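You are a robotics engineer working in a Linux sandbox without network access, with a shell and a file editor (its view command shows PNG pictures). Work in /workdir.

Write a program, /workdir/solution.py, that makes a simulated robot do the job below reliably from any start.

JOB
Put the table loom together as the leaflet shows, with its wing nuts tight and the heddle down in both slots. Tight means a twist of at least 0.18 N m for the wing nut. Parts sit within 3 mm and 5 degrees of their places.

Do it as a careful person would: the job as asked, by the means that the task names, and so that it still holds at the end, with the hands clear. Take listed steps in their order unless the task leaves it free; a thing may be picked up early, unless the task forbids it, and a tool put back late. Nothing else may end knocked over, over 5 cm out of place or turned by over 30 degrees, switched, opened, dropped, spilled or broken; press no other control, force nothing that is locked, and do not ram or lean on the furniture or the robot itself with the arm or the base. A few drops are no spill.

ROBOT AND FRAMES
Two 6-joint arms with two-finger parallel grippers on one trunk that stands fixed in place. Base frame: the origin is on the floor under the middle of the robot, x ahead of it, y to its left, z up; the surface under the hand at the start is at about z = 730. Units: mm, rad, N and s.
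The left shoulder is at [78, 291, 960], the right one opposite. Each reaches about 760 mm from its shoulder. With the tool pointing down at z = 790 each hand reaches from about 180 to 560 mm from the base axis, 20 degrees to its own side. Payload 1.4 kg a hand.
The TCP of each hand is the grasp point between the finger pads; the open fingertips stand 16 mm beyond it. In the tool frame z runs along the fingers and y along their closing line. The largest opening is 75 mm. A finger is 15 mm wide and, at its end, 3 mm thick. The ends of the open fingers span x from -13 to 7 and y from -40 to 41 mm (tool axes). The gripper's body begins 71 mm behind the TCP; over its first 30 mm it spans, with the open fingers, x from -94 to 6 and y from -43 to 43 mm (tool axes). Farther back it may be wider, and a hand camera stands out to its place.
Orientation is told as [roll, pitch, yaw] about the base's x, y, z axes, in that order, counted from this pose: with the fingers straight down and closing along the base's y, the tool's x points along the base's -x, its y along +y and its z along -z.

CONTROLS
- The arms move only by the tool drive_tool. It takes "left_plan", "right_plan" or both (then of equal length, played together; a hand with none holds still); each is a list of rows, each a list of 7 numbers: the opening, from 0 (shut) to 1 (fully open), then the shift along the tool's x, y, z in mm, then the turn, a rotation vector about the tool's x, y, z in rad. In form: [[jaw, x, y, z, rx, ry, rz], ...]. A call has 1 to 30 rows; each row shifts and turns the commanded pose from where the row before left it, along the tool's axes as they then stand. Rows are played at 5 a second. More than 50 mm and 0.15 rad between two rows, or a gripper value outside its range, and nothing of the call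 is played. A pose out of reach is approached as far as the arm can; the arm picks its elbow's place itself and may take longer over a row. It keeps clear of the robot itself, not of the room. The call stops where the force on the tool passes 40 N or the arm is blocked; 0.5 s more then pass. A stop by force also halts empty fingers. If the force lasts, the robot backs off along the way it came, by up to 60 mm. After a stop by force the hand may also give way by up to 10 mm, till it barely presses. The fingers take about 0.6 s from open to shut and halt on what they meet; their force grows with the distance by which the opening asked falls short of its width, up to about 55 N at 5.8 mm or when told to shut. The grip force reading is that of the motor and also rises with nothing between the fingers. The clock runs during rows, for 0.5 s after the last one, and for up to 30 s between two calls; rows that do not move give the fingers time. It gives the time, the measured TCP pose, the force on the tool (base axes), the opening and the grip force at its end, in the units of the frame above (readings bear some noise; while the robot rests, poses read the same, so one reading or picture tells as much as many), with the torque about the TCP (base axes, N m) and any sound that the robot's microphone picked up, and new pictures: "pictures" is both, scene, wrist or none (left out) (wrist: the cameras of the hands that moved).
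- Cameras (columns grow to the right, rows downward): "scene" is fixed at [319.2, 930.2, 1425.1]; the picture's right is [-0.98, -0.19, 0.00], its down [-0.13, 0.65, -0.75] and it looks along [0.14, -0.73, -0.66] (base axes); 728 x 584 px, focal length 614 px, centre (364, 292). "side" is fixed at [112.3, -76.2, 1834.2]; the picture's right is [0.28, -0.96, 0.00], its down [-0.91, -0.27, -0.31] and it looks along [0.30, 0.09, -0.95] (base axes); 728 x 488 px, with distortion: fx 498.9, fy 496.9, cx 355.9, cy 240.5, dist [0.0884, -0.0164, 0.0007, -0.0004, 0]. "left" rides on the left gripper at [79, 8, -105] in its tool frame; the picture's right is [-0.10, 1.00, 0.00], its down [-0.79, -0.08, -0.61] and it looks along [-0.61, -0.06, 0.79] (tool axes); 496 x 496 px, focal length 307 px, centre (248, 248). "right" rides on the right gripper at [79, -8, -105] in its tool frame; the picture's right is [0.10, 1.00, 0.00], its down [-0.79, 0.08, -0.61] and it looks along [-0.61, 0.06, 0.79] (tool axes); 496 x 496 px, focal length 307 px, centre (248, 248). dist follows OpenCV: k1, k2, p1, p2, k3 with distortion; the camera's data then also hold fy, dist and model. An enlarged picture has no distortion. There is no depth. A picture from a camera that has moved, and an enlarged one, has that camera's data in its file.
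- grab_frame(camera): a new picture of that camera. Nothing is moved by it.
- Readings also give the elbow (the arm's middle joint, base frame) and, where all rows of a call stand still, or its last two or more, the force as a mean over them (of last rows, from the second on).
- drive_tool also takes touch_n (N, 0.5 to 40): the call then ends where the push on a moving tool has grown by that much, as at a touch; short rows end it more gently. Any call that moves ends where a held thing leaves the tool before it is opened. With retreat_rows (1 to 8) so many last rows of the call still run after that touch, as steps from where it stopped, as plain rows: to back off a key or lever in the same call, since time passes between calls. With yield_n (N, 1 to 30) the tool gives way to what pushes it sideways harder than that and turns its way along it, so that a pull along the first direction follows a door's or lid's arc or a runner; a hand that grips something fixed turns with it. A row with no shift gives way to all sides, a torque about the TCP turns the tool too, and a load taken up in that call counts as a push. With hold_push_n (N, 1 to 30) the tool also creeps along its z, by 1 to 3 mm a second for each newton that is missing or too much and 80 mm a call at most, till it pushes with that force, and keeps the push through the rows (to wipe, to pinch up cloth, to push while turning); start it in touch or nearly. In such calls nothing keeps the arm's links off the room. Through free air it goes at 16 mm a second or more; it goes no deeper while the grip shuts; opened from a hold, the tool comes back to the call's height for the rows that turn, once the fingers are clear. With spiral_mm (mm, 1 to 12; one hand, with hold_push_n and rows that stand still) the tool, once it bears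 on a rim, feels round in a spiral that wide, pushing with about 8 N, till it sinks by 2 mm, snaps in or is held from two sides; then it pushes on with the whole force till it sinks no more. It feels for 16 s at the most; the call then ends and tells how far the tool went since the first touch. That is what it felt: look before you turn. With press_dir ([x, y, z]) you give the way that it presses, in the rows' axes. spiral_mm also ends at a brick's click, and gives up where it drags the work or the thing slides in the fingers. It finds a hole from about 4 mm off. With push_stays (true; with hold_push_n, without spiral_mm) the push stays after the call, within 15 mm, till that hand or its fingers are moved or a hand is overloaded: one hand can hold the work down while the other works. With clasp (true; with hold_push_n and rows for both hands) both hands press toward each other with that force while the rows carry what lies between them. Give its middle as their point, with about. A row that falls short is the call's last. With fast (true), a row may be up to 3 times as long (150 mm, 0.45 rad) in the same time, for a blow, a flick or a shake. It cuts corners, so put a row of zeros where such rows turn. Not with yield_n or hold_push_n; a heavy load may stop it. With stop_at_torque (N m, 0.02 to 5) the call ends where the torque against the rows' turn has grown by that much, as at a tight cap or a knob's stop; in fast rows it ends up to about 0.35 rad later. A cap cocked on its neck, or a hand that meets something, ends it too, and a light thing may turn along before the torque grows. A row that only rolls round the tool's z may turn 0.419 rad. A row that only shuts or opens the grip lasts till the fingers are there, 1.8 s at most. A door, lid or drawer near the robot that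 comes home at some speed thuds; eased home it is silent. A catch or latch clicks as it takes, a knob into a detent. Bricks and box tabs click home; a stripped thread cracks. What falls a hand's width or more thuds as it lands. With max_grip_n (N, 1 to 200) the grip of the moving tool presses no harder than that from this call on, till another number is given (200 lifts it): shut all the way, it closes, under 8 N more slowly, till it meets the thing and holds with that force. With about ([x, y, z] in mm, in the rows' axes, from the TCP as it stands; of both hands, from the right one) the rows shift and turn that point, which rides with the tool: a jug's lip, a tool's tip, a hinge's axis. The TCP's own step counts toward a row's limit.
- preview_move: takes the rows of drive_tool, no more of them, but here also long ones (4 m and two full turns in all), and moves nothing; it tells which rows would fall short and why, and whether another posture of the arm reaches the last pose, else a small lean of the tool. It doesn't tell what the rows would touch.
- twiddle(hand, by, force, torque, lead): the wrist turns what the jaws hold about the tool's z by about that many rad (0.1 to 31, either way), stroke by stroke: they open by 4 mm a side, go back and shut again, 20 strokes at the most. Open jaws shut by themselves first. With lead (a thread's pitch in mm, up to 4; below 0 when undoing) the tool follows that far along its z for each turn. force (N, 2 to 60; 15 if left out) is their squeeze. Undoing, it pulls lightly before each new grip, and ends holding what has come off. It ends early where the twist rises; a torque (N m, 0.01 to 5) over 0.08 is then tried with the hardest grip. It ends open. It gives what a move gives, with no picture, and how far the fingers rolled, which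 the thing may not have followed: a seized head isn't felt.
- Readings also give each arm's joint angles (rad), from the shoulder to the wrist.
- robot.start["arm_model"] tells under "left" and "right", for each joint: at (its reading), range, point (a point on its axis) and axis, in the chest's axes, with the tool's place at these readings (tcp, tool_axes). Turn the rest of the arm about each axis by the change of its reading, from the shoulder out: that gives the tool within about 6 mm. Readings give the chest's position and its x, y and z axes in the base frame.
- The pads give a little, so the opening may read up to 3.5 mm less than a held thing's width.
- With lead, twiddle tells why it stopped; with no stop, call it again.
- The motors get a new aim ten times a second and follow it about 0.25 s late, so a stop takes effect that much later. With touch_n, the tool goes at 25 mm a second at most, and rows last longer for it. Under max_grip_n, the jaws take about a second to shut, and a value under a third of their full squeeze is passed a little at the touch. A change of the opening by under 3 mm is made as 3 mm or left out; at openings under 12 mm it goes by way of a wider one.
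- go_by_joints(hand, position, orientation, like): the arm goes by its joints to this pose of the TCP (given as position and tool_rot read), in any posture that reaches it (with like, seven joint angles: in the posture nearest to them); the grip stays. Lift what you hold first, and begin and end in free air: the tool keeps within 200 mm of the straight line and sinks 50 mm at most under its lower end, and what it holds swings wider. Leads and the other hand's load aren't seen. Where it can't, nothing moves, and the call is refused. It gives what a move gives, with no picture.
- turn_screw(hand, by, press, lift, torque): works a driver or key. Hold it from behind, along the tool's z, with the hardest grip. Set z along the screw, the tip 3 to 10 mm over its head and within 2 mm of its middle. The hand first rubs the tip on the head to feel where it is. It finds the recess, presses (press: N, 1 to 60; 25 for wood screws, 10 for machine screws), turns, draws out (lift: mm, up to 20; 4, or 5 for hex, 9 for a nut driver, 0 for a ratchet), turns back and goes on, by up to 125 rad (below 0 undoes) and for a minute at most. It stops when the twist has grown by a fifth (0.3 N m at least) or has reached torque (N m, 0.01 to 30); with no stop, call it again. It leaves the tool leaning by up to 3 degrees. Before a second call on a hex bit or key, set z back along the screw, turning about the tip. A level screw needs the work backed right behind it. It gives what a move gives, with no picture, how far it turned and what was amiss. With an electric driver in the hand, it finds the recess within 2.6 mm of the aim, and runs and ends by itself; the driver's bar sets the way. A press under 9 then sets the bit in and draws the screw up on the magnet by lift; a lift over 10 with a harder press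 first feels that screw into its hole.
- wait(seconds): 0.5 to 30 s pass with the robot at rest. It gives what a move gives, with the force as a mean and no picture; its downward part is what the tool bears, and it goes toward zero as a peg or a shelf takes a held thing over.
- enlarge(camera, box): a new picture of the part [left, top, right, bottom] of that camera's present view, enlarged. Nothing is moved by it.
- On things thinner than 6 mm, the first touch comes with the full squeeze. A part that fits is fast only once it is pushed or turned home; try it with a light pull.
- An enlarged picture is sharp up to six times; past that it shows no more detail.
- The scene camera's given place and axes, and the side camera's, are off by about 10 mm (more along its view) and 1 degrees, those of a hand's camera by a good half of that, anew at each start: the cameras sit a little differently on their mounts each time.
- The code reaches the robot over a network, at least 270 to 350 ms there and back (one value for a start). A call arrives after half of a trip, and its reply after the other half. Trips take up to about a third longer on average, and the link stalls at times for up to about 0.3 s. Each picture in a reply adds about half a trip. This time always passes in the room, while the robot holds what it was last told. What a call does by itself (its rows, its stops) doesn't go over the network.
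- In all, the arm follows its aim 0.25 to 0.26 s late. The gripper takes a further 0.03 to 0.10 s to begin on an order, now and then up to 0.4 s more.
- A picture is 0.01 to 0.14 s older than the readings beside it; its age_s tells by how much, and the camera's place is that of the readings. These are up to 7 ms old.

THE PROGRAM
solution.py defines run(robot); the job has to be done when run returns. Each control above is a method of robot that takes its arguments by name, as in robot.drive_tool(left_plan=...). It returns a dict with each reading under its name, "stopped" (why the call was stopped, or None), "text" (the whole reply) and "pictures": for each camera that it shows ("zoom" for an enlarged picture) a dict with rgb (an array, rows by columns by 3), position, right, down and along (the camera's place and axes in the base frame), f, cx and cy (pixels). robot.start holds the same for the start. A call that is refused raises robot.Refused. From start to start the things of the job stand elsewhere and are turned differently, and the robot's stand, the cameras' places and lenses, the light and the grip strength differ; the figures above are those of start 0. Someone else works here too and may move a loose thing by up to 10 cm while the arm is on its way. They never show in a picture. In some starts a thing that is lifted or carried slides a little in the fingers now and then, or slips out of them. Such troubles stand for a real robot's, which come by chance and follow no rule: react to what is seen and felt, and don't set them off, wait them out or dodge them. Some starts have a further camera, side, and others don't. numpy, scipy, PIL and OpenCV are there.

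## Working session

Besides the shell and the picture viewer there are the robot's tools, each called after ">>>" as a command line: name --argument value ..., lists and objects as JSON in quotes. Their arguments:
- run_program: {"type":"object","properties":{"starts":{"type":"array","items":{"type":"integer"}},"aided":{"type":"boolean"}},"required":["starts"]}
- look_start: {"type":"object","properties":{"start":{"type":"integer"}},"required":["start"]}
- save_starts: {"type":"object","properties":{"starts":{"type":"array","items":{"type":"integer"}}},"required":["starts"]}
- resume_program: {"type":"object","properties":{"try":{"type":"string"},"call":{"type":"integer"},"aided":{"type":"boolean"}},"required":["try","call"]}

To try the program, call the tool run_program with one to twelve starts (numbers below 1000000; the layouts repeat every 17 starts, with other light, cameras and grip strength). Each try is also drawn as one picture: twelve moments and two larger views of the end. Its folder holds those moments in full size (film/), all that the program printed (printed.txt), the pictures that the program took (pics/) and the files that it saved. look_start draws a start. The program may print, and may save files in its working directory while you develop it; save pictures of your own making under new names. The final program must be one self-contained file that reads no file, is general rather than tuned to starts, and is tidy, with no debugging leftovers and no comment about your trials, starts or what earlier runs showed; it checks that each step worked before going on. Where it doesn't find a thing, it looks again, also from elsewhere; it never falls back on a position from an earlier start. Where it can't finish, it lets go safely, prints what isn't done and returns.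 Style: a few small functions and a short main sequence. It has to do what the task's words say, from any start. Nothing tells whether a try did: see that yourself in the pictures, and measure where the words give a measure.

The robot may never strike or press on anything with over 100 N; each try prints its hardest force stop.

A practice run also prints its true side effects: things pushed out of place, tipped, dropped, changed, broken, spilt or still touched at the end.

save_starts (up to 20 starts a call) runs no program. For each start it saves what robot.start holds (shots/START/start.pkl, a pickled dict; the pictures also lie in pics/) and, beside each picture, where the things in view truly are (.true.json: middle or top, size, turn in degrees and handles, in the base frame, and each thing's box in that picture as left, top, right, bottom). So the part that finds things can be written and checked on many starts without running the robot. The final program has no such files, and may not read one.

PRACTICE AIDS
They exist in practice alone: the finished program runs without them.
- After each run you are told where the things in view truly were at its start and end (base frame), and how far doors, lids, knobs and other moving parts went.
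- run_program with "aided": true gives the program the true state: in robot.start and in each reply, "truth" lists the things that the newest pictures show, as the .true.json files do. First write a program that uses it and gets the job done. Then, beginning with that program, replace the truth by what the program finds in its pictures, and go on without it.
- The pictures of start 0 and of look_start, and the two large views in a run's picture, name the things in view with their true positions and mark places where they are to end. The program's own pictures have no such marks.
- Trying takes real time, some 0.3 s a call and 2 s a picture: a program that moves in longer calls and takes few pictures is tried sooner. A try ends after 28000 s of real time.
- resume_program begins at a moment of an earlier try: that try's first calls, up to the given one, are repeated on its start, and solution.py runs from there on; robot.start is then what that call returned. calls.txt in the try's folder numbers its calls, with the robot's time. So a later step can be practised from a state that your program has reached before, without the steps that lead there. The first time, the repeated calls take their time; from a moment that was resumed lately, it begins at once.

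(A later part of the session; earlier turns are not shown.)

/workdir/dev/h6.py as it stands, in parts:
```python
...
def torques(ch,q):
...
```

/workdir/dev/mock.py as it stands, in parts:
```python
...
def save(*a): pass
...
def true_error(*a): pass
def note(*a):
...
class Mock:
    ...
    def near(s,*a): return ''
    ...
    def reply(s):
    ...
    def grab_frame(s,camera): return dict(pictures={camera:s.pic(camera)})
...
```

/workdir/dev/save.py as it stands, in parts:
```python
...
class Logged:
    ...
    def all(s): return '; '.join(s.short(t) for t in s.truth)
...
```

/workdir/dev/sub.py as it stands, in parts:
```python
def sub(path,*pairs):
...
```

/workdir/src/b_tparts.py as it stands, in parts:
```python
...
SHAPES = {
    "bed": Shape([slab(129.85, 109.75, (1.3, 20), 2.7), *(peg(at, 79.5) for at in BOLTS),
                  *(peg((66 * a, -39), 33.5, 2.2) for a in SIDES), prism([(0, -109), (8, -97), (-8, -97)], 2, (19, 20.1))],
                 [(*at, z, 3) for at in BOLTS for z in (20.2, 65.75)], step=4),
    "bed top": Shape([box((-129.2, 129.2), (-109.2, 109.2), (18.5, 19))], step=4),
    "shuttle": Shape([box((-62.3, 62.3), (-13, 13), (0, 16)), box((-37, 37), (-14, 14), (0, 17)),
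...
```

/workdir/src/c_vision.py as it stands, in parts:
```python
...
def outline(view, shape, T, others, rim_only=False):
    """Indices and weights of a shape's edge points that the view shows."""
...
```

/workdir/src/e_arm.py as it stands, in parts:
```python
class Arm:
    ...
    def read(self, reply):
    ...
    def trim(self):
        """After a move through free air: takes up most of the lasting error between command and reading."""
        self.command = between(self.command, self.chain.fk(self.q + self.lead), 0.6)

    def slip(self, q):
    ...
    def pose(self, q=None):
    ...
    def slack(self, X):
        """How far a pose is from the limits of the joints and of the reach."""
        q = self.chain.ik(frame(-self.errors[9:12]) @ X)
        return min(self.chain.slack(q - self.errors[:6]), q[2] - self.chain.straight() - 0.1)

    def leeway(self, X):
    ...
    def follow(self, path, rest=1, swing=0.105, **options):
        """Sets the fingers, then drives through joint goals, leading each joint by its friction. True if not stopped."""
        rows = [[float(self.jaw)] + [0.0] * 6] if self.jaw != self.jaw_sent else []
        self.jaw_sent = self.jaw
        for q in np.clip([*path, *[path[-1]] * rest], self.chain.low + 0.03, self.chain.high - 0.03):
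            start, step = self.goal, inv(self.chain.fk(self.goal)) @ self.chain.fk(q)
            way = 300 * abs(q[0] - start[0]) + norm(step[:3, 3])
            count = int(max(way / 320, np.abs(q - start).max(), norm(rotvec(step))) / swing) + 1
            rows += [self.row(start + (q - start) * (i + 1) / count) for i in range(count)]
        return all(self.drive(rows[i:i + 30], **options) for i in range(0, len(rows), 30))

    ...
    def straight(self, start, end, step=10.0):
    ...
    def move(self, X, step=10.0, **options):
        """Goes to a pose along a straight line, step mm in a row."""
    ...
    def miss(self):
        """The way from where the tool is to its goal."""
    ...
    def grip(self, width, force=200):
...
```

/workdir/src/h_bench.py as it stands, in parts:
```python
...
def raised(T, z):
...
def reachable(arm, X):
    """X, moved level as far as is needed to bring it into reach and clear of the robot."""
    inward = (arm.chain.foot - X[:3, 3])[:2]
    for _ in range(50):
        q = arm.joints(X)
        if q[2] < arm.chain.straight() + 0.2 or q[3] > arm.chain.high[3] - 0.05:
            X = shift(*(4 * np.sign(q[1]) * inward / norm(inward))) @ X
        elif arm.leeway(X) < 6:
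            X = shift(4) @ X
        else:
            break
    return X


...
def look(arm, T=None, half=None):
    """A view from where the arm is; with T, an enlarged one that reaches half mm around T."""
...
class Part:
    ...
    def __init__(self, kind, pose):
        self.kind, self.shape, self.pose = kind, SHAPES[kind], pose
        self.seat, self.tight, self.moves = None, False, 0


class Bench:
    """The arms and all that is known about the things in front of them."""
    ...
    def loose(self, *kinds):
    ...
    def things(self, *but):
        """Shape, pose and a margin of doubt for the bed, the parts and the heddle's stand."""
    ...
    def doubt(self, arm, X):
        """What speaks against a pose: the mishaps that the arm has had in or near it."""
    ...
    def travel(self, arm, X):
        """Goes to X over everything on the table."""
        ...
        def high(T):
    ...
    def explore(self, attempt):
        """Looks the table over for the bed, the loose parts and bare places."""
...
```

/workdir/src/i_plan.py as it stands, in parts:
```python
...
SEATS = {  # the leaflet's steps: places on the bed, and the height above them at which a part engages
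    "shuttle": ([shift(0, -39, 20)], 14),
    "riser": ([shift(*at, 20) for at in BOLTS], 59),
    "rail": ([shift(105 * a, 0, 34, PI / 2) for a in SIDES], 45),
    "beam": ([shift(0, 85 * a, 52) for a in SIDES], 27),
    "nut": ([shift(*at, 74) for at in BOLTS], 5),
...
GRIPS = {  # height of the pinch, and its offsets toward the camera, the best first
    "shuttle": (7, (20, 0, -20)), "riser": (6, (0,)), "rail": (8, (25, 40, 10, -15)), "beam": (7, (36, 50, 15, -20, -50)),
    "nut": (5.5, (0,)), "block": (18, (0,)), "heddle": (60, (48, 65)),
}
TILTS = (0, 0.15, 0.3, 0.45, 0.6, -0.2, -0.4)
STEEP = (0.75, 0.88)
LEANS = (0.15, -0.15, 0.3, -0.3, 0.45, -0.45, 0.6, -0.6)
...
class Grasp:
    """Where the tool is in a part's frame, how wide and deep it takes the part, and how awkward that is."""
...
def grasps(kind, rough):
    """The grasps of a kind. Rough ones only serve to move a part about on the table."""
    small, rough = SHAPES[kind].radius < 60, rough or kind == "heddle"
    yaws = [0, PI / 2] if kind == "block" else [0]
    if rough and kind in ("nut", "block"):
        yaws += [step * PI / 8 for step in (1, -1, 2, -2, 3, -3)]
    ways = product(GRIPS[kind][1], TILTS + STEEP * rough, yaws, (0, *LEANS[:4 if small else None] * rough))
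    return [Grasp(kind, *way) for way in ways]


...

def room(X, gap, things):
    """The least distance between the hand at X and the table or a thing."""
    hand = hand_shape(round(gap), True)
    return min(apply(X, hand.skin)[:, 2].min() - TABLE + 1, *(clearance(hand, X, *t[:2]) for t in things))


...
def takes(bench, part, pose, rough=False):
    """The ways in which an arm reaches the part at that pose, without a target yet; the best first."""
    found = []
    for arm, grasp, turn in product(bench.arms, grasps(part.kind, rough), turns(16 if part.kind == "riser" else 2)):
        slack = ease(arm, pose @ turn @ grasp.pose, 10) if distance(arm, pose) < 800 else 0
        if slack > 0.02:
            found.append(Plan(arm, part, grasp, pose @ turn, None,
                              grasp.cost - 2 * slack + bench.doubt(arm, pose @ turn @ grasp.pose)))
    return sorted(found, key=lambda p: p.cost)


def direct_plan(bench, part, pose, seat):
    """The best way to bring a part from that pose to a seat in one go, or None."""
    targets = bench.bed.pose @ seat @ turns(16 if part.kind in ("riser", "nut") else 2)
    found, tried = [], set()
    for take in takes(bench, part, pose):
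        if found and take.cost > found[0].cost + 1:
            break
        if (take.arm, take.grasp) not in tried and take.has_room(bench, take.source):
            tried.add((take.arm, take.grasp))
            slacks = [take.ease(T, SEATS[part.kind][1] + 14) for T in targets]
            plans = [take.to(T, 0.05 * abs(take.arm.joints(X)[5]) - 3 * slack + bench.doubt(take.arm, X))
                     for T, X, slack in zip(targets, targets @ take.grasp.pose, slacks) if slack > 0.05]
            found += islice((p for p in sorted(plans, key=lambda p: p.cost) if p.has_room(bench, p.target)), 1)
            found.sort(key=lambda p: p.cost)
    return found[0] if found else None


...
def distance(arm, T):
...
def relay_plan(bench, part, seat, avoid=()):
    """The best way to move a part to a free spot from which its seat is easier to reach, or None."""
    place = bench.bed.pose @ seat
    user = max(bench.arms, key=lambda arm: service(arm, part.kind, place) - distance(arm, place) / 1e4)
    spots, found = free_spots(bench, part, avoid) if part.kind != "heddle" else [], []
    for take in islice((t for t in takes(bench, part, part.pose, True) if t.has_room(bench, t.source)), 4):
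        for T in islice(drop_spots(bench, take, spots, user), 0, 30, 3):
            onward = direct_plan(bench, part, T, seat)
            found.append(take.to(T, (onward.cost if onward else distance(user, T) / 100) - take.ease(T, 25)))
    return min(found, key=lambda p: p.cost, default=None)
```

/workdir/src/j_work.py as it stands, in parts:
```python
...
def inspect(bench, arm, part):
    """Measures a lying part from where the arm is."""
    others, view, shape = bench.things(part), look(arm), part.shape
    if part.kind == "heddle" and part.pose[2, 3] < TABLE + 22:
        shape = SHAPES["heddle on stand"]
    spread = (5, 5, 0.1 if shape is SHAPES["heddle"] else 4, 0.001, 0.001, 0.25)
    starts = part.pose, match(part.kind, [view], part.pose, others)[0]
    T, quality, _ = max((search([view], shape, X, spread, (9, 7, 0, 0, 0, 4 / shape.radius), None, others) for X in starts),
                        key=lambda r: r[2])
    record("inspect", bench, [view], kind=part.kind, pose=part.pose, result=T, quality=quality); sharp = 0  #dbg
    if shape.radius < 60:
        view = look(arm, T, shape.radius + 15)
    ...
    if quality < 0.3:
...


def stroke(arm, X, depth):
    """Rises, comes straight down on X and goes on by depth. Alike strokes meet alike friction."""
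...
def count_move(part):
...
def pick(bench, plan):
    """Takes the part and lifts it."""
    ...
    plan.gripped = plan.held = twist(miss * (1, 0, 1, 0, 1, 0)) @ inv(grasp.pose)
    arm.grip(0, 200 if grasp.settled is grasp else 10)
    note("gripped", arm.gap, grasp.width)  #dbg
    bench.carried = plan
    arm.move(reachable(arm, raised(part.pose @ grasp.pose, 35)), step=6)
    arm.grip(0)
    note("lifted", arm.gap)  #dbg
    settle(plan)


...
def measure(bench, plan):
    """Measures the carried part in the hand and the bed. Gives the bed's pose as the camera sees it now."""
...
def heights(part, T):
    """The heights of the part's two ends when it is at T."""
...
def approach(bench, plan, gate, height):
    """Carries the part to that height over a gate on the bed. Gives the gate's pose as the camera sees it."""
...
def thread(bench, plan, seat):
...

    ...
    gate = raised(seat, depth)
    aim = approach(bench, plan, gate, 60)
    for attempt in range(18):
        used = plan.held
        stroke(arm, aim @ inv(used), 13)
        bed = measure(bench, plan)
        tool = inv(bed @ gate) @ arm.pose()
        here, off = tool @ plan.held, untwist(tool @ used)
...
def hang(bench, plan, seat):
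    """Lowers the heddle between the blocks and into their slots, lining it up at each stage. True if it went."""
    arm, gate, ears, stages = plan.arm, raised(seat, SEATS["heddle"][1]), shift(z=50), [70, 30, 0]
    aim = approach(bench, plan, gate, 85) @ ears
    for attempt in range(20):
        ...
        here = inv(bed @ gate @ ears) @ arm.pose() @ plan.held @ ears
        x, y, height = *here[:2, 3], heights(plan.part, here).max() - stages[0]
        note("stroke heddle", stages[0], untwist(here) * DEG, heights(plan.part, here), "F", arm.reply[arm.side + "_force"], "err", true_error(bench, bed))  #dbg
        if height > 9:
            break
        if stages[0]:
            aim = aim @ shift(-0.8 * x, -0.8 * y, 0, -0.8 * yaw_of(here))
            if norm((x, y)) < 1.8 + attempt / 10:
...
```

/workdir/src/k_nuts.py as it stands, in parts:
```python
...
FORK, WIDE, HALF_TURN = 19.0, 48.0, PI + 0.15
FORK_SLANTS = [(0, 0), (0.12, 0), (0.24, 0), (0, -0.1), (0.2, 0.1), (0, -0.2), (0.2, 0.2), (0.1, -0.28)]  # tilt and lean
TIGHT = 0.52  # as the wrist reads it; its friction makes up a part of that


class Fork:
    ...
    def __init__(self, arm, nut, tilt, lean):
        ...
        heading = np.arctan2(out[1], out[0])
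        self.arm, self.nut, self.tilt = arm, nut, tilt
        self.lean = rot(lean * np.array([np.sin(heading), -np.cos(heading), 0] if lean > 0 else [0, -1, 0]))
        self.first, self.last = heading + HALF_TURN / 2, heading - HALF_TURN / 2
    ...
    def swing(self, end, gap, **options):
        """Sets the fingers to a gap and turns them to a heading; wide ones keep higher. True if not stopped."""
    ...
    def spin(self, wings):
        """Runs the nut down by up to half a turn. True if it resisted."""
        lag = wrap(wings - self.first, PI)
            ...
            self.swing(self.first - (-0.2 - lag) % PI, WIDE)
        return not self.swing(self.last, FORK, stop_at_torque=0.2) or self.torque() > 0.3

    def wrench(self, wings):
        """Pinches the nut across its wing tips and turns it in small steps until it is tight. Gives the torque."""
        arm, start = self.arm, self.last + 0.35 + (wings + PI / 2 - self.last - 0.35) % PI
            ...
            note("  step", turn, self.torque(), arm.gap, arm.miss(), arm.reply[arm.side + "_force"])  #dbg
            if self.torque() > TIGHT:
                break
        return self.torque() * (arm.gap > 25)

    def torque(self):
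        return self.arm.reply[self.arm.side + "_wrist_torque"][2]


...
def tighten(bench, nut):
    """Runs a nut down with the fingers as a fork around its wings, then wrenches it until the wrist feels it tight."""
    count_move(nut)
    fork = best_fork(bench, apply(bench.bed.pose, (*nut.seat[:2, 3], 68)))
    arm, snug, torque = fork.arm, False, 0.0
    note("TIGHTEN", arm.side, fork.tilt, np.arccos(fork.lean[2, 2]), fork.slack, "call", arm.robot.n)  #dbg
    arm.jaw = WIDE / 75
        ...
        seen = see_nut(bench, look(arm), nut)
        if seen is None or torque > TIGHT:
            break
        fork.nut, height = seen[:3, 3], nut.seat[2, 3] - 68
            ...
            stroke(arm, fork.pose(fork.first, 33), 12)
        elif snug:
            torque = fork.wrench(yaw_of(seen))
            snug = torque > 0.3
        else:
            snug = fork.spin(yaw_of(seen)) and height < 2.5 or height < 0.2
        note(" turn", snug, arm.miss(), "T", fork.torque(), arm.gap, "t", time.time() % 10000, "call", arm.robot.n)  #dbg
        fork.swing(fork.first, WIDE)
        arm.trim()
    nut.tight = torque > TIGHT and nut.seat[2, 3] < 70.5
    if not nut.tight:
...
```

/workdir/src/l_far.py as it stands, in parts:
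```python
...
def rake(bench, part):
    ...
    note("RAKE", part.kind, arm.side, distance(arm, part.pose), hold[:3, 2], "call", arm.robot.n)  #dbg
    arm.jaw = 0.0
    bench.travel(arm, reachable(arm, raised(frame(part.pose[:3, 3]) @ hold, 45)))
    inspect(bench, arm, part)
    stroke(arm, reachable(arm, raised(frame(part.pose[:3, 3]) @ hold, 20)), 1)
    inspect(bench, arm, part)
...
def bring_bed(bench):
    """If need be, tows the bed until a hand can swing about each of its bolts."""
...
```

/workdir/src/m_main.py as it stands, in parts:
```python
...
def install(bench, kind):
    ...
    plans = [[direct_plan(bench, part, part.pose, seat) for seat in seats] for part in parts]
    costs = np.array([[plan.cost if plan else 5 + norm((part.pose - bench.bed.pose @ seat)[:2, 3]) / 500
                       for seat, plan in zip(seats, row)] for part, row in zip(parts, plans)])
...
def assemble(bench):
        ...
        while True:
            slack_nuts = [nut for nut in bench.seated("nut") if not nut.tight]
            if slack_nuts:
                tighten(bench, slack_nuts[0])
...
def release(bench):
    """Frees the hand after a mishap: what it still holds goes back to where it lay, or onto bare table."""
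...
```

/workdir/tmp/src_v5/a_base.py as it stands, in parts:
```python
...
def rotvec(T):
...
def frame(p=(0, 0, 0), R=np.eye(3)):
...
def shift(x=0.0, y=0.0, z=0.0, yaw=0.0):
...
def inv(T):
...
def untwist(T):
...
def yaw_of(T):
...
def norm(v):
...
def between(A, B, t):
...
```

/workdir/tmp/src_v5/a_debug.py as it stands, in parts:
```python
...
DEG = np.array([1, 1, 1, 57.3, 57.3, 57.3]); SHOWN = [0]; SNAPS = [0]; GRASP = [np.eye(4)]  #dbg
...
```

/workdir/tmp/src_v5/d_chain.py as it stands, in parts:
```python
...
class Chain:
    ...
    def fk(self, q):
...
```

```bash
cd /workdir && cp -r src tmp/src_040 && python - <<'EOF'
exec(open('dev/sub.py').read())
# joint limits hold for read and for true angles
sub('src/e_arm.py',
'''        return min(self.chain.slack(q - self.errors[:6]), q[2] - self.chain.straight() - 0.1)
''','''        return min(self.chain.slack(q - self.errors[:6]), self.chain.slack(q))

    def limits(self):
        """The joints' ranges as they are read. The stops lie at the true angles."""
        return self.chain.low - np.minimum(self.errors[:6], 0), self.chain.high - np.maximum(self.errors[:6], 0)
''',
'''        for q in np.clip([*path, *[path[-1]] * rest], self.chain.low + 0.03, self.chain.high - 0.03):
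''','''        low, high = self.limits()
        for q in np.clip([*path, *[path[-1]] * rest], low + 0.03, high - 0.03):
''',
'''        self.command = between(self.command, self.chain.fk(self.q + self.lead), 0.6)
''','''        reading = self.chain.fk(self.q + self.lead)
        self.command = between(self.command, reading, 0.6 * (norm(rotvec(inv(reading) @ self.command)) < 0.08))
''')
sub('src/h_bench.py','q[3] > arm.chain.high[3] - 0.05','q[3] > arm.limits()[1][3] - 0.06',
'''        self.seat, self.tight, self.moves = None, False, 0
''','''        self.seat, self.tight, self.moves, self.tightenings = None, False, 0, 0
''')
sub('src/i_plan.py',
'''    small, rough = SHAPES[kind].radius < 60, rough or kind == "heddle"
''','''    small = SHAPES[kind].radius < 60
''',
'''    ways = product(GRIPS[kind][1], TILTS + STEEP * rough, yaws, (0, *LEANS[:4 if small else None] * rough))
    return [Grasp(kind, *way) for way in ways]
''','''    tilts, leans = TILTS + STEEP * rough, LEANS[:4 if small else None] * rough
    if kind == "heddle":  # it has no other place to stand, and the camera must see its end
        tilts, leans = TILTS[:4], LEANS
    return [Grasp(kind, *way) for way in product(GRIPS[kind][1], tilts, yaws, (0, *leans))]
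''',
'''def room(X, gap, things):''','''def strain(slack):
    return np.log(0.3 / slack)


def room(X, gap, things):''',
'grasp.cost - 2 * slack + bench.doubt','grasp.cost + 0.4 * strain(slack) + bench.doubt',
'take.cost > found[0].cost + 1:','take.cost > found[0].cost:',
'- 3 * slack + bench.doubt(take.arm, X))','+ 0.6 * strain(slack) + bench.doubt(take.arm, X))',
'(onward.cost if onward else distance(user, T) / 100)','(onward.cost if onward else 1.5 + distance(user, T) / 100)')
sub('src/m_main.py','plan.cost if plan else 5 + norm','plan.cost if plan else 7 + norm',
'''if not nut.tight]
            if slack_nuts''','''if not nut.tight and nut.tightenings < 3]
            if slack_nuts''')
sub('src/j_work.py',
'''    """Measures a lying part from where the arm is."""
    others, view, shape = bench.things(part), look(arm), part.shape
''','''    """Measures a lying part from where the arm is, unless other things hide it."""
    others, view, shape = bench.things(part), look(arm), part.shape
    if outline(view, shape, part.pose, others)[1].sum() < 0.4 * outline(view, shape, part.pose, ())[1].sum():
        note("hidden", part.kind)  #dbg
        return
''',
'''    arm.grip(0, 200 if grasp.settled is grasp else 10)
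''','''    arm.grip(0, 200 if grasp.settled is grasp or part.shape.radius > 60 else 10)
''',
'''    aim = approach(bench, plan, gate, 60)
    for attempt in range(18):
''','''    aim = approach(bench, plan, gate, 60)
    stroke(arm, raised(aim @ inv(plan.held), 20), 13)  # ends in free air, and so shows how the arm lags
    note("lag", arm.miss())  #dbg
    aim = frame(np.clip(arm.miss(), -9, 9)) @ aim
    for attempt in range(18):
''',
'''    arm, gate, ears, stages = plan.arm, raised(seat, SEATS["heddle"][1]), shift(z=50), [70, 30, 0]
''','''    arm, gate, ears, stages, bias = plan.arm, raised(seat, SEATS["heddle"][1]), shift(z=50), [70, 30, 0], 0.0
''',
'''        x, y, height = *here[:2, 3], heights(plan.part, here).max() - stages[0]
''','''        ends = heights(plan.part, here) - stages[0]
        x, y, height = here[0, 3] + bias, here[1, 3], ends.max()
''',
'''        if stages[0]:
            aim''','''        if stages[0] == 30 and height > -4 and np.ptp(ends) > 2:  # a corner of the frame rests on a block
            bias += 4 * np.sign(ends[1] - ends[0])
            aim = aim @ shift(-4 * np.sign(ends[1] - ends[0]))
        elif stages[0]:
            aim''')
sub('src/l_far.py','''    arm.jaw = 0.0
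    bench.travel(arm, reachable(arm, raised(frame(part.pose[:3, 3]) @ hold, 45)))
''','''    bench.travel(arm, reachable(arm, raised(frame(part.pose[:3, 3]) @ hold, 45)))
    arm.grip(0)
''')
sub('src/k_nuts.py',
'''TIGHT = 0.52  # as the wrist reads it; its friction makes up a part of that
''','''TIGHT, FIRM = 0.26, 0.33  # N m beyond the wrist's own friction: the least that counts, and what is aimed at
''',
'''        self.arm, self.nut, self.tilt = arm, nut, tilt
''','''        self.arm, self.nut, self.tilt, self.idle = arm, nut, tilt, [0.08] * 3
''',
'''        """Runs the nut down by up to half a turn. True if it resisted."""''','''        """Runs the nut down by up to half a turn. Tells how much speaks for its being snug, from 0 to 1."""''',
'''        return not self.swing(self.last, FORK, stop_at_torque=0.2) or self.torque() > 0.3
''','''        if not self.swing(self.last, FORK, stop_at_torque=0.2):
            return 1.0 if "torque" in str(self.arm.reply["stopped"]) else 0.65
        self.idle.append(self.arm.reply[self.arm.side + "_wrist_torque"][2])
        return float(self.torque() > 0.13)
''',
'''until it is tight. Gives the torque."""''','''until it is firm. Gives the torque."""''',
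'''        arm.grip(0)
        for turn in''','''        arm.grip(0)
        span, peak = arm.gap, 0.0
        for turn in''',
'''            if self.torque() > TIGHT:
                break
        return self.torque() * (arm.gap > 25)
''','''            peak = max(peak, self.torque() * (arm.gap > 25))
            if peak > FIRM or arm.gap < span - 0.5:
                break
        return peak
''',
'''        return self.arm.reply[self.arm.side + "_wrist_torque"][2]
''','''        return self.arm.reply[self.arm.side + "_wrist_torque"][2] - np.median(self.idle)
''',
'''    count_move(nut)
    fork''','''    nut.tightenings += 1
    fork''',
'''    arm, snug, torque = fork.arm, False, 0.0
''','''    arm, snug, torques = fork.arm, 0.0, [0.0]
''',
'''        if seen is None or torque > TIGHT:
''','''        if seen is None or max(torques) > FIRM or sum(t > TIGHT for t in torques) > 1 or len(torques) > 5:
''',
'''        elif snug:
            torque = fork.wrench(yaw_of(seen))
            snug = torque > 0.3
        else:
            snug = fork.spin(yaw_of(seen)) and height < 2.5 or height < 0.2
''','''        elif snug >= 1:
            torques.append(fork.wrench(yaw_of(seen)))
            snug = float(torques[-1] > 0.1)
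        else:
            snug += fork.spin(yaw_of(seen)) * (height < 2.5) + 0.35 * (height < 0.5)
''',
'''    nut.tight = torque > TIGHT and''','''    nut.tight = max(torques) > TIGHT and''')
EOF
cat dev/lint.py; cat > tmp/heddle_main.py <<'EOF'
def run(robot):
    robot = Logged(robot)
    bench = Bench(robot)
    try:
        bench.explore(0)
        bring_bed(bench)
        save(bench, f"bench{robot.n}.pkl")
        part, seat = bench.loose("heddle")[0], SEATS["heddle"][0][0]
        plan = direct_plan(bench, part, part.pose, seat)
        G = plan.grasp.pose
        note("GRASP", G[:3, 3], G[:3, 2], plan.arm.slack(plan.source @ G))
        pick(bench, plan)
        look(plan.arm); note("TRUE", robot.near(part.pose, "heddle"))
        robot.grab_frame(camera="scene")
        seat = inv(bench.bed.pose) @ plan.target
        arm, gate, ears = plan.arm, raised(seat, 14), shift(z=50)
        aim = approach(bench, plan, gate, 85) @ ears
        for z in 70, 30, 0:
            stroke(arm, raised(aim @ inv(plan.held @ ears), z), 13)
            bed = measure(bench, plan)
            here = inv(bed @ gate @ ears) @ arm.pose() @ plan.held @ ears
            note("stroke heddle", z, untwist(here) * DEG, "err", true_error(bench, bed))
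            aim = aim @ shift(*-0.8 * here[:2, 3], 0, -0.8 * yaw_of(here))
        robot.grab_frame(camera="scene")
        arm.move(raised(arm.pose(), 30), step=5)
        release(bench)
    except Trouble as trouble:
        note("TROUBLE", trouble, "call", robot.n, robot.all())
    robot.grab_frame(camera="scene"); note("END", robot.all())
EOF
./build.sh dev/save.py tmp/heddle_main.py; python dev/lint.py; (time python dev/mock.py 1 10 13) 2>&1 | tail
```

```text
import ast,builtins,symtable,sys
src=open(sys.argv[1] if len(sys.argv)>1 else '/workdir/solution.py').read()
t=symtable.symtable(src,'s','exec')
top={s.get_name() for s in t.get_symbols() if s.is_assigned() or s.is_imported() or s.is_namespace()}
used=set()
def walk(t):
    for s in t.get_symbols():
        if s.is_global() and s.is_referenced():
            used.add(s.get_name())
            if s.get_name() not in top and not hasattr(builtins,s.get_name()): print('undefined',s.get_name(),'in',t.get_name())
        if t.get_type()=='function' and s.is_local() and not s.is_referenced() and not s.is_parameter() and s.get_name()!='_' and not any(s.get_name() in [x.get_name() for x in c.get_symbols()] for c in t.get_children()): print('unused local',s.get_name(),'in',t.get_name())
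    for c in t.get_children(): walk(c)
walk(t)
print('unused top',top-used-{'run'})
unused local w in show
unused local angles in lathe
unused local c in __init__
unused local o in __init__
unused local T in joined
unused local part in hand_shape
unused local s in hand_shape
unused local tint in share
unused local total in share
unused local local in linearise
unused local centre in levers
unused local T in residual
unused local side in survey
unused local ahead in survey
unused local aside in survey
unused local spread in refind_bed
unused local span in refind_bed
unused local rise in swing
unused local part in install
unused top {'restore', 'GRASP'}
The loom is put together.
1 calls 502 rows 4296 12 s
The loom is put together.
10 calls 569 rows 4802 25 s
The loom is put together.
13 calls 705 rows 5601 39 s

real	1m15.824s
user	1m20.102s
sys	0m0.214s
```

>>> run_program --starts '[1700,1705,1706,1709,1711,1712,1713,1714,1710,1715]' --aided true

```text
start 1700: the program ran to its end; ended at 205 s after 78 calls; force stops 0; side effects: none; picture: runs/041_start1700/film.png
truly, at the start (base frame, mm): loom bed middle [427.0, 194.0, 770.0], turned -96.0 degrees; frame riser middle [474.0, 21.0, 737.0], turned 82.0 degrees; frame riser middle [318.0, -149.0, 737.0], turned 143.0 degrees; frame riser middle [478.0, -78.0, 737.0], turned -104.0 degrees; frame riser middle [400.0, -36.0, 737.0], turned -21.0 degrees; side rail middle [574.0, 489.0, 746.0], turned -81.0 degrees; side rail middle [569.0, 577.0, 746.0], turned -104.0 degrees; warp beam middle [563.0, 369.0, 741.0], turned -1.0 degrees; warp beam middle [482.0, 424.0, 741.0], turned 4.0 degrees; heddle block middle [411.0, 13.0, 751.0], turned 89.0 degrees; heddle block middle [531.0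, -130.0, 751.0], turned -89.0 degrees; rigid heddle middle [634.0, 206.0, 772.0], turned -67.0 degrees; wound shuttle middle [383.0, -288.0, 739.0], turned -173.0 degrees; wing nut middle [619.0, 37.0, 739.0], turned 157.0 degrees; wing nut middle [755.0, -104.0, 739.0], turned 136.0 degrees; wing nut middle [385.0, -177.0, 739.0], turned -39.0 degrees
truly, at the end (base frame, mm): loom bed middle [427.0, 194.0, 770.0], turned -96.0 degrees; frame riser middle [474.0, 21.0, 737.0], turned 82.0 degrees; frame riser middle [318.0, -149.0, 737.0], turned 143.0 degrees; frame riser middle [478.0, -78.0, 737.0], turned -104.0 degrees; frame riser middle [400.0, -36.0, 737.0], turned -21.0 degrees; side rail middle [574.0, 489.0, 746.0], turned -81.0 degrees; side rail middle [569.0, 577.0, 746.0], turned -104.0 degrees; warp beam middle [563.0, 369.0, 741.0], turned -1.0 degrees; warp beam middle [482.0, 424.0, 741.0], turned 4.0 degrees; heddle block middle [411.0, 13.0, 751.0], turned 89.0 degrees; heddle block middle [531.0, -130.0, 751.0], turned -89.0 degrees; rigid heddle middle [638.0, 207.0, 783.0], turned -67.0 degrees; wound shuttle middle [383.0, -288.0, 739.0], turned -173.0 degrees; wing nut middle [619.0, 37.0, 739.0], turned 157.0 degrees; wing nut middle [755.0, -104.0, 739.0], turned 136.0 degrees; wing nut middle [385.0, -177.0, 739.0], turned -39.0 degrees

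start 1705: the program ran to its end; ended at 165 s after 60 calls; force stops 0; side effects: tl heddle is still touched; picture: runs/041_start1705/film.png
truly, at the start (base frame, mm): loom bed middle [467.0, 0.0, 770.0], turned -89.0 degrees; frame riser middle [353.0, -341.0, 737.0], turned 180.0 degrees; frame riser middle [306.0, -256.0, 737.0], turned 13.0 degrees; frame riser middle [319.0, 56.0, 737.0], turned -107.0 degrees; frame riser middle [368.0, -198.0, 737.0], turned -86.0 degrees; side rail middle [462.0, 366.0, 746.0], turned -98.0 degrees; side rail middle [401.0, 440.0, 746.0], turned 96.0 degrees; warp beam middle [562.0, 194.0, 741.0], turned 6.0 degrees; warp beam middle [519.0, 291.0, 741.0], turned -2.0 degrees; heddle block middle [446.0, -193.0, 751.0], turned -86.0 degrees; heddle block middle [523.0, -296.0, 751.0], turned -129.0 degrees; rigid heddle middle [637.0, 22.0, 772.0], turned -82.0 degrees; wound shuttle middle [619.0, -227.0, 739.0], turned -92.0 degrees; wing nut middle [685.0, -340.0, 739.0], turned 57.0 degrees; wing nut middle [691.0, -231.0, 739.0], turned -3.0 degrees; wing nut middle [413.0, -282.0, 739.0], turned 147.0 degrees
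truly, at the end (base frame, mm): loom bed middle [467.0, 0.0, 770.0], turned -89.0 degrees; frame riser middle [353.0, -341.0, 737.0], turned 180.0 degrees; frame riser middle [306.0, -256.0, 737.0], turned 13.0 degrees; frame riser middle [319.0, 56.0, 737.0], turned -107.0 degrees; frame riser middle [368.0, -198.0, 737.0], turned -86.0 degrees; side rail middle [462.0, 366.0, 746.0], turned -98.0 degrees; side rail middle [401.0, 440.0, 746.0], turned 96.0 degrees; warp beam middle [562.0, 194.0, 741.0], turned 6.0 degrees; warp beam middle [519.0, 291.0, 741.0], turned -2.0 degrees; heddle block middle [446.0, -193.0, 751.0], turned -86.0 degrees; heddle block middle [523.0, -296.0, 751.0], turned -129.0 degrees; rigid heddle middle [639.0, 22.0, 772.0], turned -82.0 degrees; wound shuttle middle [619.0, -227.0, 739.0], turned -92.0 degrees; wing nut middle [685.0, -340.0, 739.0], turned 57.0 degrees; wing nut middle [691.0, -231.0, 739.0], turned -3.0 degrees; wing nut middle [413.0, -282.0, 739.0], turned 147.0 degrees

start 1706: the program ran to its end; ended at 234 s after 81 calls; force stops 0; side effects: none; picture: runs/041_start1706/film.png
truly, at the start (base frame, mm): loom bed middle [476.0, 27.0, 770.0], turned -89.0 degrees; frame riser middle [376.0, -371.0, 737.0], turned -86.0 degrees; frame riser middle [642.0, -385.0, 737.0], turned -25.0 degrees; frame riser middle [327.0, -237.0, 737.0], turned -37.0 degrees; frame riser middle [644.0, -197.0, 737.0], turned 145.0 degrees; side rail middle [458.0, 298.0, 746.0], turned 91.0 degrees; side rail middle [442.0, 403.0, 746.0], turned -115.0 degrees; warp beam middle [417.0, 210.0, 741.0], turned -3.0 degrees; warp beam middle [646.0, 341.0, 741.0], turned -85.0 degrees; heddle block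 middle [366.0, -303.0, 751.0], turned 93.0 degrees; heddle block middle [377.0, -184.0, 751.0], turned -168.0 degrees; rigid heddle middle [672.0, 26.0, 772.0], turned -110.0 degrees; wound shuttle middle [494.0, -203.0, 739.0], turned 171.0 degrees; wing nut middle [610.0, -282.0, 739.0], turned 32.0 degrees; wing nut middle [652.0, -124.0, 739.0], turned 58.0 degrees; wing nut middle [315.0, -126.0, 739.0], turned 132.0 degrees
truly, at the end (base frame, mm): loom bed middle [469.0, 29.0, 770.0], turned -86.0 degrees; frame riser middle [376.0, -371.0, 737.0], turned -86.0 degrees; frame riser middle [642.0, -385.0, 737.0], turned -25.0 degrees; frame riser middle [327.0, -237.0, 737.0], turned -37.0 degrees; frame riser middle [644.0, -197.0, 737.0], turned 145.0 degrees; side rail middle [458.0, 298.0, 746.0], turned 91.0 degrees; side rail middle [442.0, 403.0, 746.0], turned -115.0 degrees; warp beam middle [417.0, 210.0, 741.0], turned -3.0 degrees; warp beam middle [646.0, 341.0, 741.0], turned -85.0 degrees; heddle block middle [366.0, -303.0, 751.0], turned 93.0 degrees; heddle block middle [377.0, -184.0, 751.0], turned -168.0 degrees; rigid heddle middle [672.0, 26.0, 772.0], turned -110.0 degrees; wound shuttle middle [494.0, -203.0, 739.0], turned 171.0 degrees; wing nut middle [610.0, -282.0, 739.0], turned 32.0 degrees; wing nut middle [652.0, -124.0, 739.0], turned 58.0 degrees; wing nut middle [315.0, -126.0, 739.0], turned 132.0 degrees

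start 1709: the program ran to its end; ended at 280 s after 108 calls; force stops 0; side effects: none; picture: runs/041_start1709/film.png
truly, at the start (base frame, mm): loom bed middle [453.0, 116.0, 770.0], turned 108.0 degrees; frame riser middle [387.0, -123.0, 737.0], turned -178.0 degrees; frame riser middle [723.0, -122.0, 737.0], turned -105.0 degrees; frame riser middle [422.0, -313.0, 737.0], turned -93.0 degrees; frame riser middle [463.0, -203.0, 737.0], turned 38.0 degrees; side rail middle [476.0, 440.0, 746.0], turned -86.0 degrees; side rail middle [474.0, 520.0, 746.0], turned -78.0 degrees; warp beam middle [479.0, 332.0, 741.0], turned 0.0 degrees; warp beam middle [553.0, 391.0, 741.0], turned 0.0 degrees; heddle block middle [372.0, -177.0, 751.0], turned 13.0 degrees; heddle block middle [536.0, -133.0, 751.0], turned -5.0 degrees; rigid heddle middle [673.0, 199.0, 772.0], turned -74.0 degrees; wound shuttle middle [638.0, -32.0, 739.0], turned 91.0 degrees; wing nut middle [503.0, -194.0, 739.0], turned 91.0 degrees; wing nut middle [478.0, -346.0, 739.0], turned 43.0 degrees; wing nut middle [478.0, -102.0, 739.0], turned -134.0 degrees
truly, at the end (base frame, mm): loom bed middle [439.0, 115.0, 770.0], turned 107.0 degrees; frame riser middle [387.0, -123.0, 737.0], turned -178.0 degrees; frame riser middle [723.0, -122.0, 737.0], turned -105.0 degrees; frame riser middle [422.0, -313.0, 737.0], turned -93.0 degrees; frame riser middle [463.0, -203.0, 737.0], turned 38.0 degrees; side rail middle [476.0, 440.0, 746.0], turned -86.0 degrees; side rail middle [474.0, 520.0, 746.0], turned -78.0 degrees; warp beam middle [479.0, 332.0, 741.0], turned 0.0 degrees; warp beam middle [553.0, 391.0, 741.0], turned 0.0 degrees; heddle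 block middle [372.0, -177.0, 751.0], turned 13.0 degrees; heddle block middle [536.0, -133.0, 751.0], turned -5.0 degrees; rigid heddle middle [612.0, 202.0, 764.0], turned -74.0 degrees; wound shuttle middle [638.0, -32.0, 739.0], turned 91.0 degrees; wing nut middle [503.0, -194.0, 739.0], turned 91.0 degrees; wing nut middle [478.0, -346.0, 739.0], turned 43.0 degrees; wing nut middle [478.0, -102.0, 739.0], turned -134.0 degrees

start 1711: the program ran to its end; ended at 226 s after 84 calls; force stops 0; side effects: none; picture: runs/041_start1711/film.png
truly, at the start (base frame, mm): loom bed middle [453.0, -14.0, 770.0], turned 87.0 degrees; frame riser middle [476.0, -215.0, 737.0], turned -10.0 degrees; frame riser middle [445.0, -287.0, 737.0], turned 101.0 degrees; frame riser middle [345.0, -224.0, 737.0], turned 104.0 degrees; frame riser middle [363.0, -425.0, 737.0], turned 11.0 degrees; side rail middle [408.0, 297.0, 746.0], turned -82.0 degrees; side rail middle [640.0, 315.0, 746.0], turned -92.0 degrees; warp beam middle [475.0, 155.0, 741.0], turned -2.0 degrees; warp beam middle [472.0, 219.0, 741.0], turned -4.0 degrees; heddle block middle [604.0, -97.0, 751.0], turned 5.0 degrees; heddle block middle [451.0, -357.0, 751.0], turned -171.0 degrees; rigid heddle middle [659.0, 39.0, 772.0], turned -94.0 degrees; wound shuttle middle [642.0, -253.0, 739.0], turned -164.0 degrees; wing nut middle [301.0, -305.0, 739.0], turned 19.0 degrees; wing nut middle [394.0, -226.0, 739.0], turned 91.0 degrees; wing nut middle [386.0, -274.0, 739.0], turned -90.0 degrees
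truly, at the end (base frame, mm): loom bed middle [453.0, -15.0, 770.0], turned 87.0 degrees; frame riser middle [476.0, -215.0, 737.0], turned -10.0 degrees; frame riser middle [445.0, -287.0, 737.0], turned 101.0 degrees; frame riser middle [345.0, -224.0, 737.0], turned 104.0 degrees; frame riser middle [363.0, -425.0, 737.0], turned 11.0 degrees; side rail middle [408.0, 297.0, 746.0], turned -82.0 degrees; side rail middle [640.0, 315.0, 746.0], turned -92.0 degrees; warp beam middle [475.0, 155.0, 741.0], turned -2.0 degrees; warp beam middle [472.0, 219.0, 741.0], turned -4.0 degrees; heddle block middle [604.0, -97.0, 751.0], turned 5.0 degrees; heddle block middle [451.0, -357.0, 751.0], turned -171.0 degrees; rigid heddle middle [539.0, 75.0, 793.0], turned -94.0 degrees; wound shuttle middle [642.0, -253.0, 739.0], turned -164.0 degrees; wing nut middle [301.0, -305.0, 739.0], turned 19.0 degrees; wing nut middle [394.0, -226.0, 739.0], turned 91.0 degrees; wing nut middle [386.0, -274.0, 739.0], turned -90.0 degrees

start 1712: the program ran to its end; ended at 247 s after 95 calls; force stops 0; side effects: none; picture: runs/041_start1712/film.png
truly, at the start (base frame, mm): loom bed middle [471.0, 119.0, 770.0], turned -94.0 degrees; frame riser middle [624.0, 21.0, 737.0], turned 176.0 degrees; frame riser middle [457.0, -151.0, 737.0], turned -48.0 degrees; frame riser middle [428.0, -265.0, 737.0], turned 53.0 degrees; frame riser middle [502.0, -228.0, 737.0], turned 70.0 degrees; side rail middle [511.0, 482.0, 746.0], turned -108.0 degrees; side rail middle [524.0, 565.0, 746.0], turned -96.0 degrees; warp beam middle [474.0, 326.0, 741.0], turned -2.0 degrees; warp beam middle [464.0, 380.0, 741.0], turned -3.0 degrees; heddle block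 middle [567.0, -135.0, 751.0], turned -25.0 degrees; heddle block middle [354.0, -66.0, 751.0], turned 174.0 degrees; rigid heddle middle [648.0, 208.0, 772.0], turned -88.0 degrees; wound shuttle middle [647.0, -199.0, 739.0], turned 74.0 degrees; wing nut middle [553.0, -48.0, 739.0], turned 174.0 degrees; wing nut middle [386.0, -133.0, 739.0], turned 3.0 degrees; wing nut middle [403.0, -61.0, 739.0], turned -109.0 degrees
truly, at the end (base frame, mm): loom bed middle [464.0, 131.0, 770.0], turned -96.0 degrees; frame riser middle [624.0, 21.0, 737.0], turned 176.0 degrees; frame riser middle [457.0, -151.0, 737.0], turned -48.0 degrees; frame riser middle [428.0, -265.0, 737.0], turned 53.0 degrees; frame riser middle [502.0, -228.0, 737.0], turned 70.0 degrees; side rail middle [511.0, 482.0, 746.0], turned -108.0 degrees; side rail middle [524.0, 565.0, 746.0], turned -96.0 degrees; warp beam middle [474.0, 326.0, 741.0], turned -2.0 degrees; warp beam middle [464.0, 380.0, 741.0], turned -3.0 degrees; heddle block middle [567.0, -135.0, 751.0], turned -25.0 degrees; heddle block middle [354.0, -66.0, 751.0], turned 174.0 degrees; rigid heddle middle [596.0, 203.0, 764.0], turned -92.0 degrees; wound shuttle middle [647.0, -199.0, 739.0], turned 74.0 degrees; wing nut middle [553.0, -48.0, 739.0], turned 174.0 degrees; wing nut middle [386.0, -133.0, 739.0], turned 3.0 degrees; wing nut middle [403.0, -61.0, 739.0], turned -109.0 degrees

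start 1713: the program ran to its end; ended at 426 s after 157 calls; force stops 0; side effects: tl heddle is still touched; picture: runs/041_start1713/film.png
truly, at the start (base frame, mm): loom bed middle [522.0, 100.0, 770.0], turned -93.0 degrees; frame riser middle [492.0, -408.0, 737.0], turned 33.0 degrees; frame riser middle [452.0, -360.0, 737.0], turned -83.0 degrees; frame riser middle [373.0, 74.0, 737.0], turned -139.0 degrees; frame riser middle [794.0, -228.0, 737.0], turned 78.0 degrees; side rail middle [518.0, 391.0, 746.0], turned -87.0 degrees; side rail middle [613.0, 474.0, 746.0], turned -98.0 degrees; warp beam middle [558.0, 273.0, 741.0], turned -4.0 degrees; warp beam middle [531.0, 337.0, 741.0], turned -2.0 degrees; heddle block middle [489.0, -256.0, 751.0], turned 114.0 degrees; heddle block middle [504.0, -141.0, 751.0], turned -72.0 degrees; rigid heddle middle [689.0, 73.0, 772.0], turned -91.0 degrees; wound shuttle middle [644.0, -217.0, 739.0], turned -77.0 degrees; wing nut middle [371.0, -29.0, 739.0], turned -86.0 degrees; wing nut middle [442.0, -91.0, 739.0], turned 131.0 degrees; wing nut middle [418.0, -293.0, 739.0], turned -80.0 degrees
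truly, at the end (base frame, mm): loom bed middle [458.0, 99.0, 770.0], turned -94.0 degrees; frame riser middle [492.0, -408.0, 737.0], turned 33.0 degrees; frame riser middle [452.0, -360.0, 737.0], turned -83.0 degrees; frame riser middle [400.0, 459.0, 737.0], turned -134.0 degrees; frame riser middle [794.0, -228.0, 737.0], turned 78.0 degrees; side rail middle [518.0, 391.0, 746.0], turned -87.0 degrees; side rail middle [613.0, 474.0, 746.0], turned -98.0 degrees; warp beam middle [558.0, 273.0, 741.0], turned -4.0 degrees; warp beam middle [531.0, 337.0, 741.0], turned -2.0 degrees; heddle block middle [489.0, -256.0, 751.0], turned 114.0 degrees; heddle block middle [504.0, -141.0, 751.0], turned -72.0 degrees; rigid heddle middle [674.0, 70.0, 772.0], turned -86.0 degrees; wound shuttle middle [644.0, -217.0, 739.0], turned -77.0 degrees; wing nut middle [376.0, 519.0, 739.0], turned 1.0 degrees; wing nut middle [442.0, -91.0, 739.0], turned 131.0 degrees; wing nut middle [418.0, -293.0, 739.0], turned -80.0 degrees

start 1714: the program ran to its end; ended at 183 s after 67 calls; force stops 0; side effects: none; picture: runs/041_start1714/film.png
truly, at the start (base frame, mm): loom bed middle [470.0, 25.0, 770.0], turned -90.0 degrees; frame riser middle [561.0, -145.0, 737.0], turned -157.0 degrees; frame riser middle [420.0, -362.0, 737.0], turned 169.0 degrees; frame riser middle [324.0, -314.0, 737.0], turned -89.0 degrees; frame riser middle [459.0, -159.0, 737.0], turned 127.0 degrees; side rail middle [500.0, 328.0, 746.0], turned -93.0 degrees; side rail middle [484.0, 385.0, 746.0], turned -92.0 degrees; warp beam middle [502.0, 453.0, 741.0], turned 179.0 degrees; warp beam middle [553.0, 246.0, 741.0], turned -6.0 degrees; heddle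 block middle [394.0, -441.0, 751.0], turned -163.0 degrees; heddle block middle [449.0, -248.0, 751.0], turned -132.0 degrees; rigid heddle middle [653.0, 46.0, 772.0], turned -83.0 degrees; wound shuttle middle [591.0, -227.0, 739.0], turned -163.0 degrees; wing nut middle [321.0, 43.0, 739.0], turned -155.0 degrees; wing nut middle [717.0, -155.0, 739.0], turned -51.0 degrees; wing nut middle [365.0, -248.0, 739.0], turned -93.0 degrees
truly, at the end (base frame, mm): loom bed middle [470.0, 25.0, 770.0], turned -90.0 degrees; frame riser middle [561.0, -145.0, 737.0], turned -157.0 degrees; frame riser middle [420.0, -362.0, 737.0], turned 169.0 degrees; frame riser middle [324.0, -314.0, 737.0], turned -89.0 degrees; frame riser middle [459.0, -159.0, 737.0], turned 127.0 degrees; side rail middle [500.0, 328.0, 746.0], turned -93.0 degrees; side rail middle [484.0, 385.0, 746.0], turned -92.0 degrees; warp beam middle [502.0, 453.0, 741.0], turned 179.0 degrees; warp beam middle [553.0, 246.0, 741.0], turned -6.0 degrees; heddle block middle [394.0, -441.0, 751.0], turned -163.0 degrees; heddle block middle [449.0, -248.0, 751.0], turned -132.0 degrees; rigid heddle middle [471.0, 30.0, 784.0], turned -89.0 degrees; wound shuttle middle [591.0, -227.0, 739.0], turned -163.0 degrees; wing nut middle [321.0, 43.0, 739.0], turned -155.0 degrees; wing nut middle [717.0, -155.0, 739.0], turned -51.0 degrees; wing nut middle [365.0, -248.0, 739.0], turned -93.0 degrees

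start 1710: the program ran to its end; ended at 211 s after 80 calls; force stops 0; side effects: none; picture: runs/041_start1710/film.png
truly, at the start (base frame, mm): loom bed middle [420.0, 125.0, 770.0], turned -90.0 degrees; frame riser middle [509.0, -255.0, 737.0], turned 110.0 degrees; frame riser middle [313.0, -268.0, 737.0], turned 156.0 degrees; frame riser middle [266.0, 68.0, 737.0], turned -72.0 degrees; frame riser middle [455.0, -280.0, 737.0], turned -87.0 degrees; side rail middle [405.0, 431.0, 746.0], turned -89.0 degrees; side rail middle [378.0, 486.0, 746.0], turned -92.0 degrees; warp beam middle [409.0, 310.0, 741.0], turned -169.0 degrees; warp beam middle [384.0, 383.0, 741.0], turned 3.0 degrees; heddle block middle [662.0, -15.0, 751.0], turned 159.0 degrees; heddle block middle [306.0, -105.0, 751.0], turned -9.0 degrees; rigid heddle middle [583.0, 121.0, 772.0], turned -91.0 degrees; wound shuttle middle [578.0, -149.0, 739.0], turned -76.0 degrees; wing nut middle [258.0, 163.0, 739.0], turned -18.0 degrees; wing nut middle [668.0, 208.0, 739.0], turned -92.0 degrees; wing nut middle [385.0, -190.0, 739.0], turned 109.0 degrees
truly, at the end (base frame, mm): loom bed middle [420.0, 125.0, 770.0], turned -90.0 degrees; frame riser middle [509.0, -255.0, 737.0], turned 110.0 degrees; frame riser middle [313.0, -268.0, 737.0], turned 156.0 degrees; frame riser middle [266.0, 68.0, 737.0], turned -72.0 degrees; frame riser middle [455.0, -280.0, 737.0], turned -87.0 degrees; side rail middle [405.0, 431.0, 746.0], turned -89.0 degrees; side rail middle [378.0, 486.0, 746.0], turned -92.0 degrees; warp beam middle [409.0, 310.0, 741.0], turned -169.0 degrees; warp beam middle [384.0, 383.0, 741.0], turned 3.0 degrees; heddle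 block middle [662.0, -15.0, 751.0], turned 159.0 degrees; heddle block middle [306.0, -105.0, 751.0], turned -9.0 degrees; rigid heddle middle [576.0, 125.0, 790.0], turned -91.0 degrees; wound shuttle middle [578.0, -149.0, 739.0], turned -76.0 degrees; wing nut middle [258.0, 163.0, 739.0], turned -18.0 degrees; wing nut middle [668.0, 208.0, 739.0], turned -92.0 degrees; wing nut middle [385.0, -190.0, 739.0], turned 109.0 degrees

start 1715: the program ran to its end; ended at 213 s after 83 calls; force stops 0; side effects: none; picture: runs/041_start1715/film.png
truly, at the start (base frame, mm): loom bed middle [370.0, 89.0, 770.0], turned -90.0 degrees; frame riser middle [273.0, -96.0, 737.0], turned -165.0 degrees; frame riser middle [347.0, -183.0, 737.0], turned -114.0 degrees; frame riser middle [438.0, -367.0, 737.0], turned 69.0 degrees; frame riser middle [411.0, -207.0, 737.0], turned 169.0 degrees; side rail middle [352.0, 393.0, 746.0], turned -88.0 degrees; side rail middle [313.0, 493.0, 746.0], turned -91.0 degrees; warp beam middle [361.0, 267.0, 741.0], turned 0.0 degrees; warp beam middle [337.0, 330.0, 741.0], turned -7.0 degrees; heddle block middle [275.0, -285.0, 751.0], turned -36.0 degrees; heddle block middle [222.0, -25.0, 751.0], turned 24.0 degrees; rigid heddle middle [536.0, 145.0, 772.0], turned -80.0 degrees; wound shuttle middle [542.0, -187.0, 739.0], turned -55.0 degrees; wing nut middle [302.0, -401.0, 739.0], turned -78.0 degrees; wing nut middle [417.0, -144.0, 739.0], turned -72.0 degrees; wing nut middle [366.0, -125.0, 739.0], turned -117.0 degrees
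truly, at the end (base frame, mm): loom bed middle [370.0, 89.0, 770.0], turned -90.0 degrees; frame riser middle [273.0, -96.0, 737.0], turned -165.0 degrees; frame riser middle [347.0, -183.0, 737.0], turned -114.0 degrees; frame riser middle [438.0, -367.0, 737.0], turned 69.0 degrees; frame riser middle [411.0, -207.0, 737.0], turned 169.0 degrees; side rail middle [352.0, 393.0, 746.0], turned -88.0 degrees; side rail middle [313.0, 493.0, 746.0], turned -91.0 degrees; warp beam middle [361.0, 267.0, 741.0], turned 0.0 degrees; warp beam middle [337.0, 330.0, 741.0], turned -7.0 degrees; heddle block middle [275.0, -285.0, 751.0], turned -36.0 degrees; heddle block middle [222.0, -25.0, 751.0], turned 24.0 degrees; rigid heddle middle [540.0, 146.0, 772.0], turned -80.0 degrees; wound shuttle middle [542.0, -187.0, 739.0], turned -55.0 degrees; wing nut middle [302.0, -401.0, 739.0], turned -78.0 degrees; wing nut middle [417.0, -144.0, 739.0], turned -72.0 degrees; wing nut middle [366.0, -125.0, 739.0], turned -117.0 degrees
```

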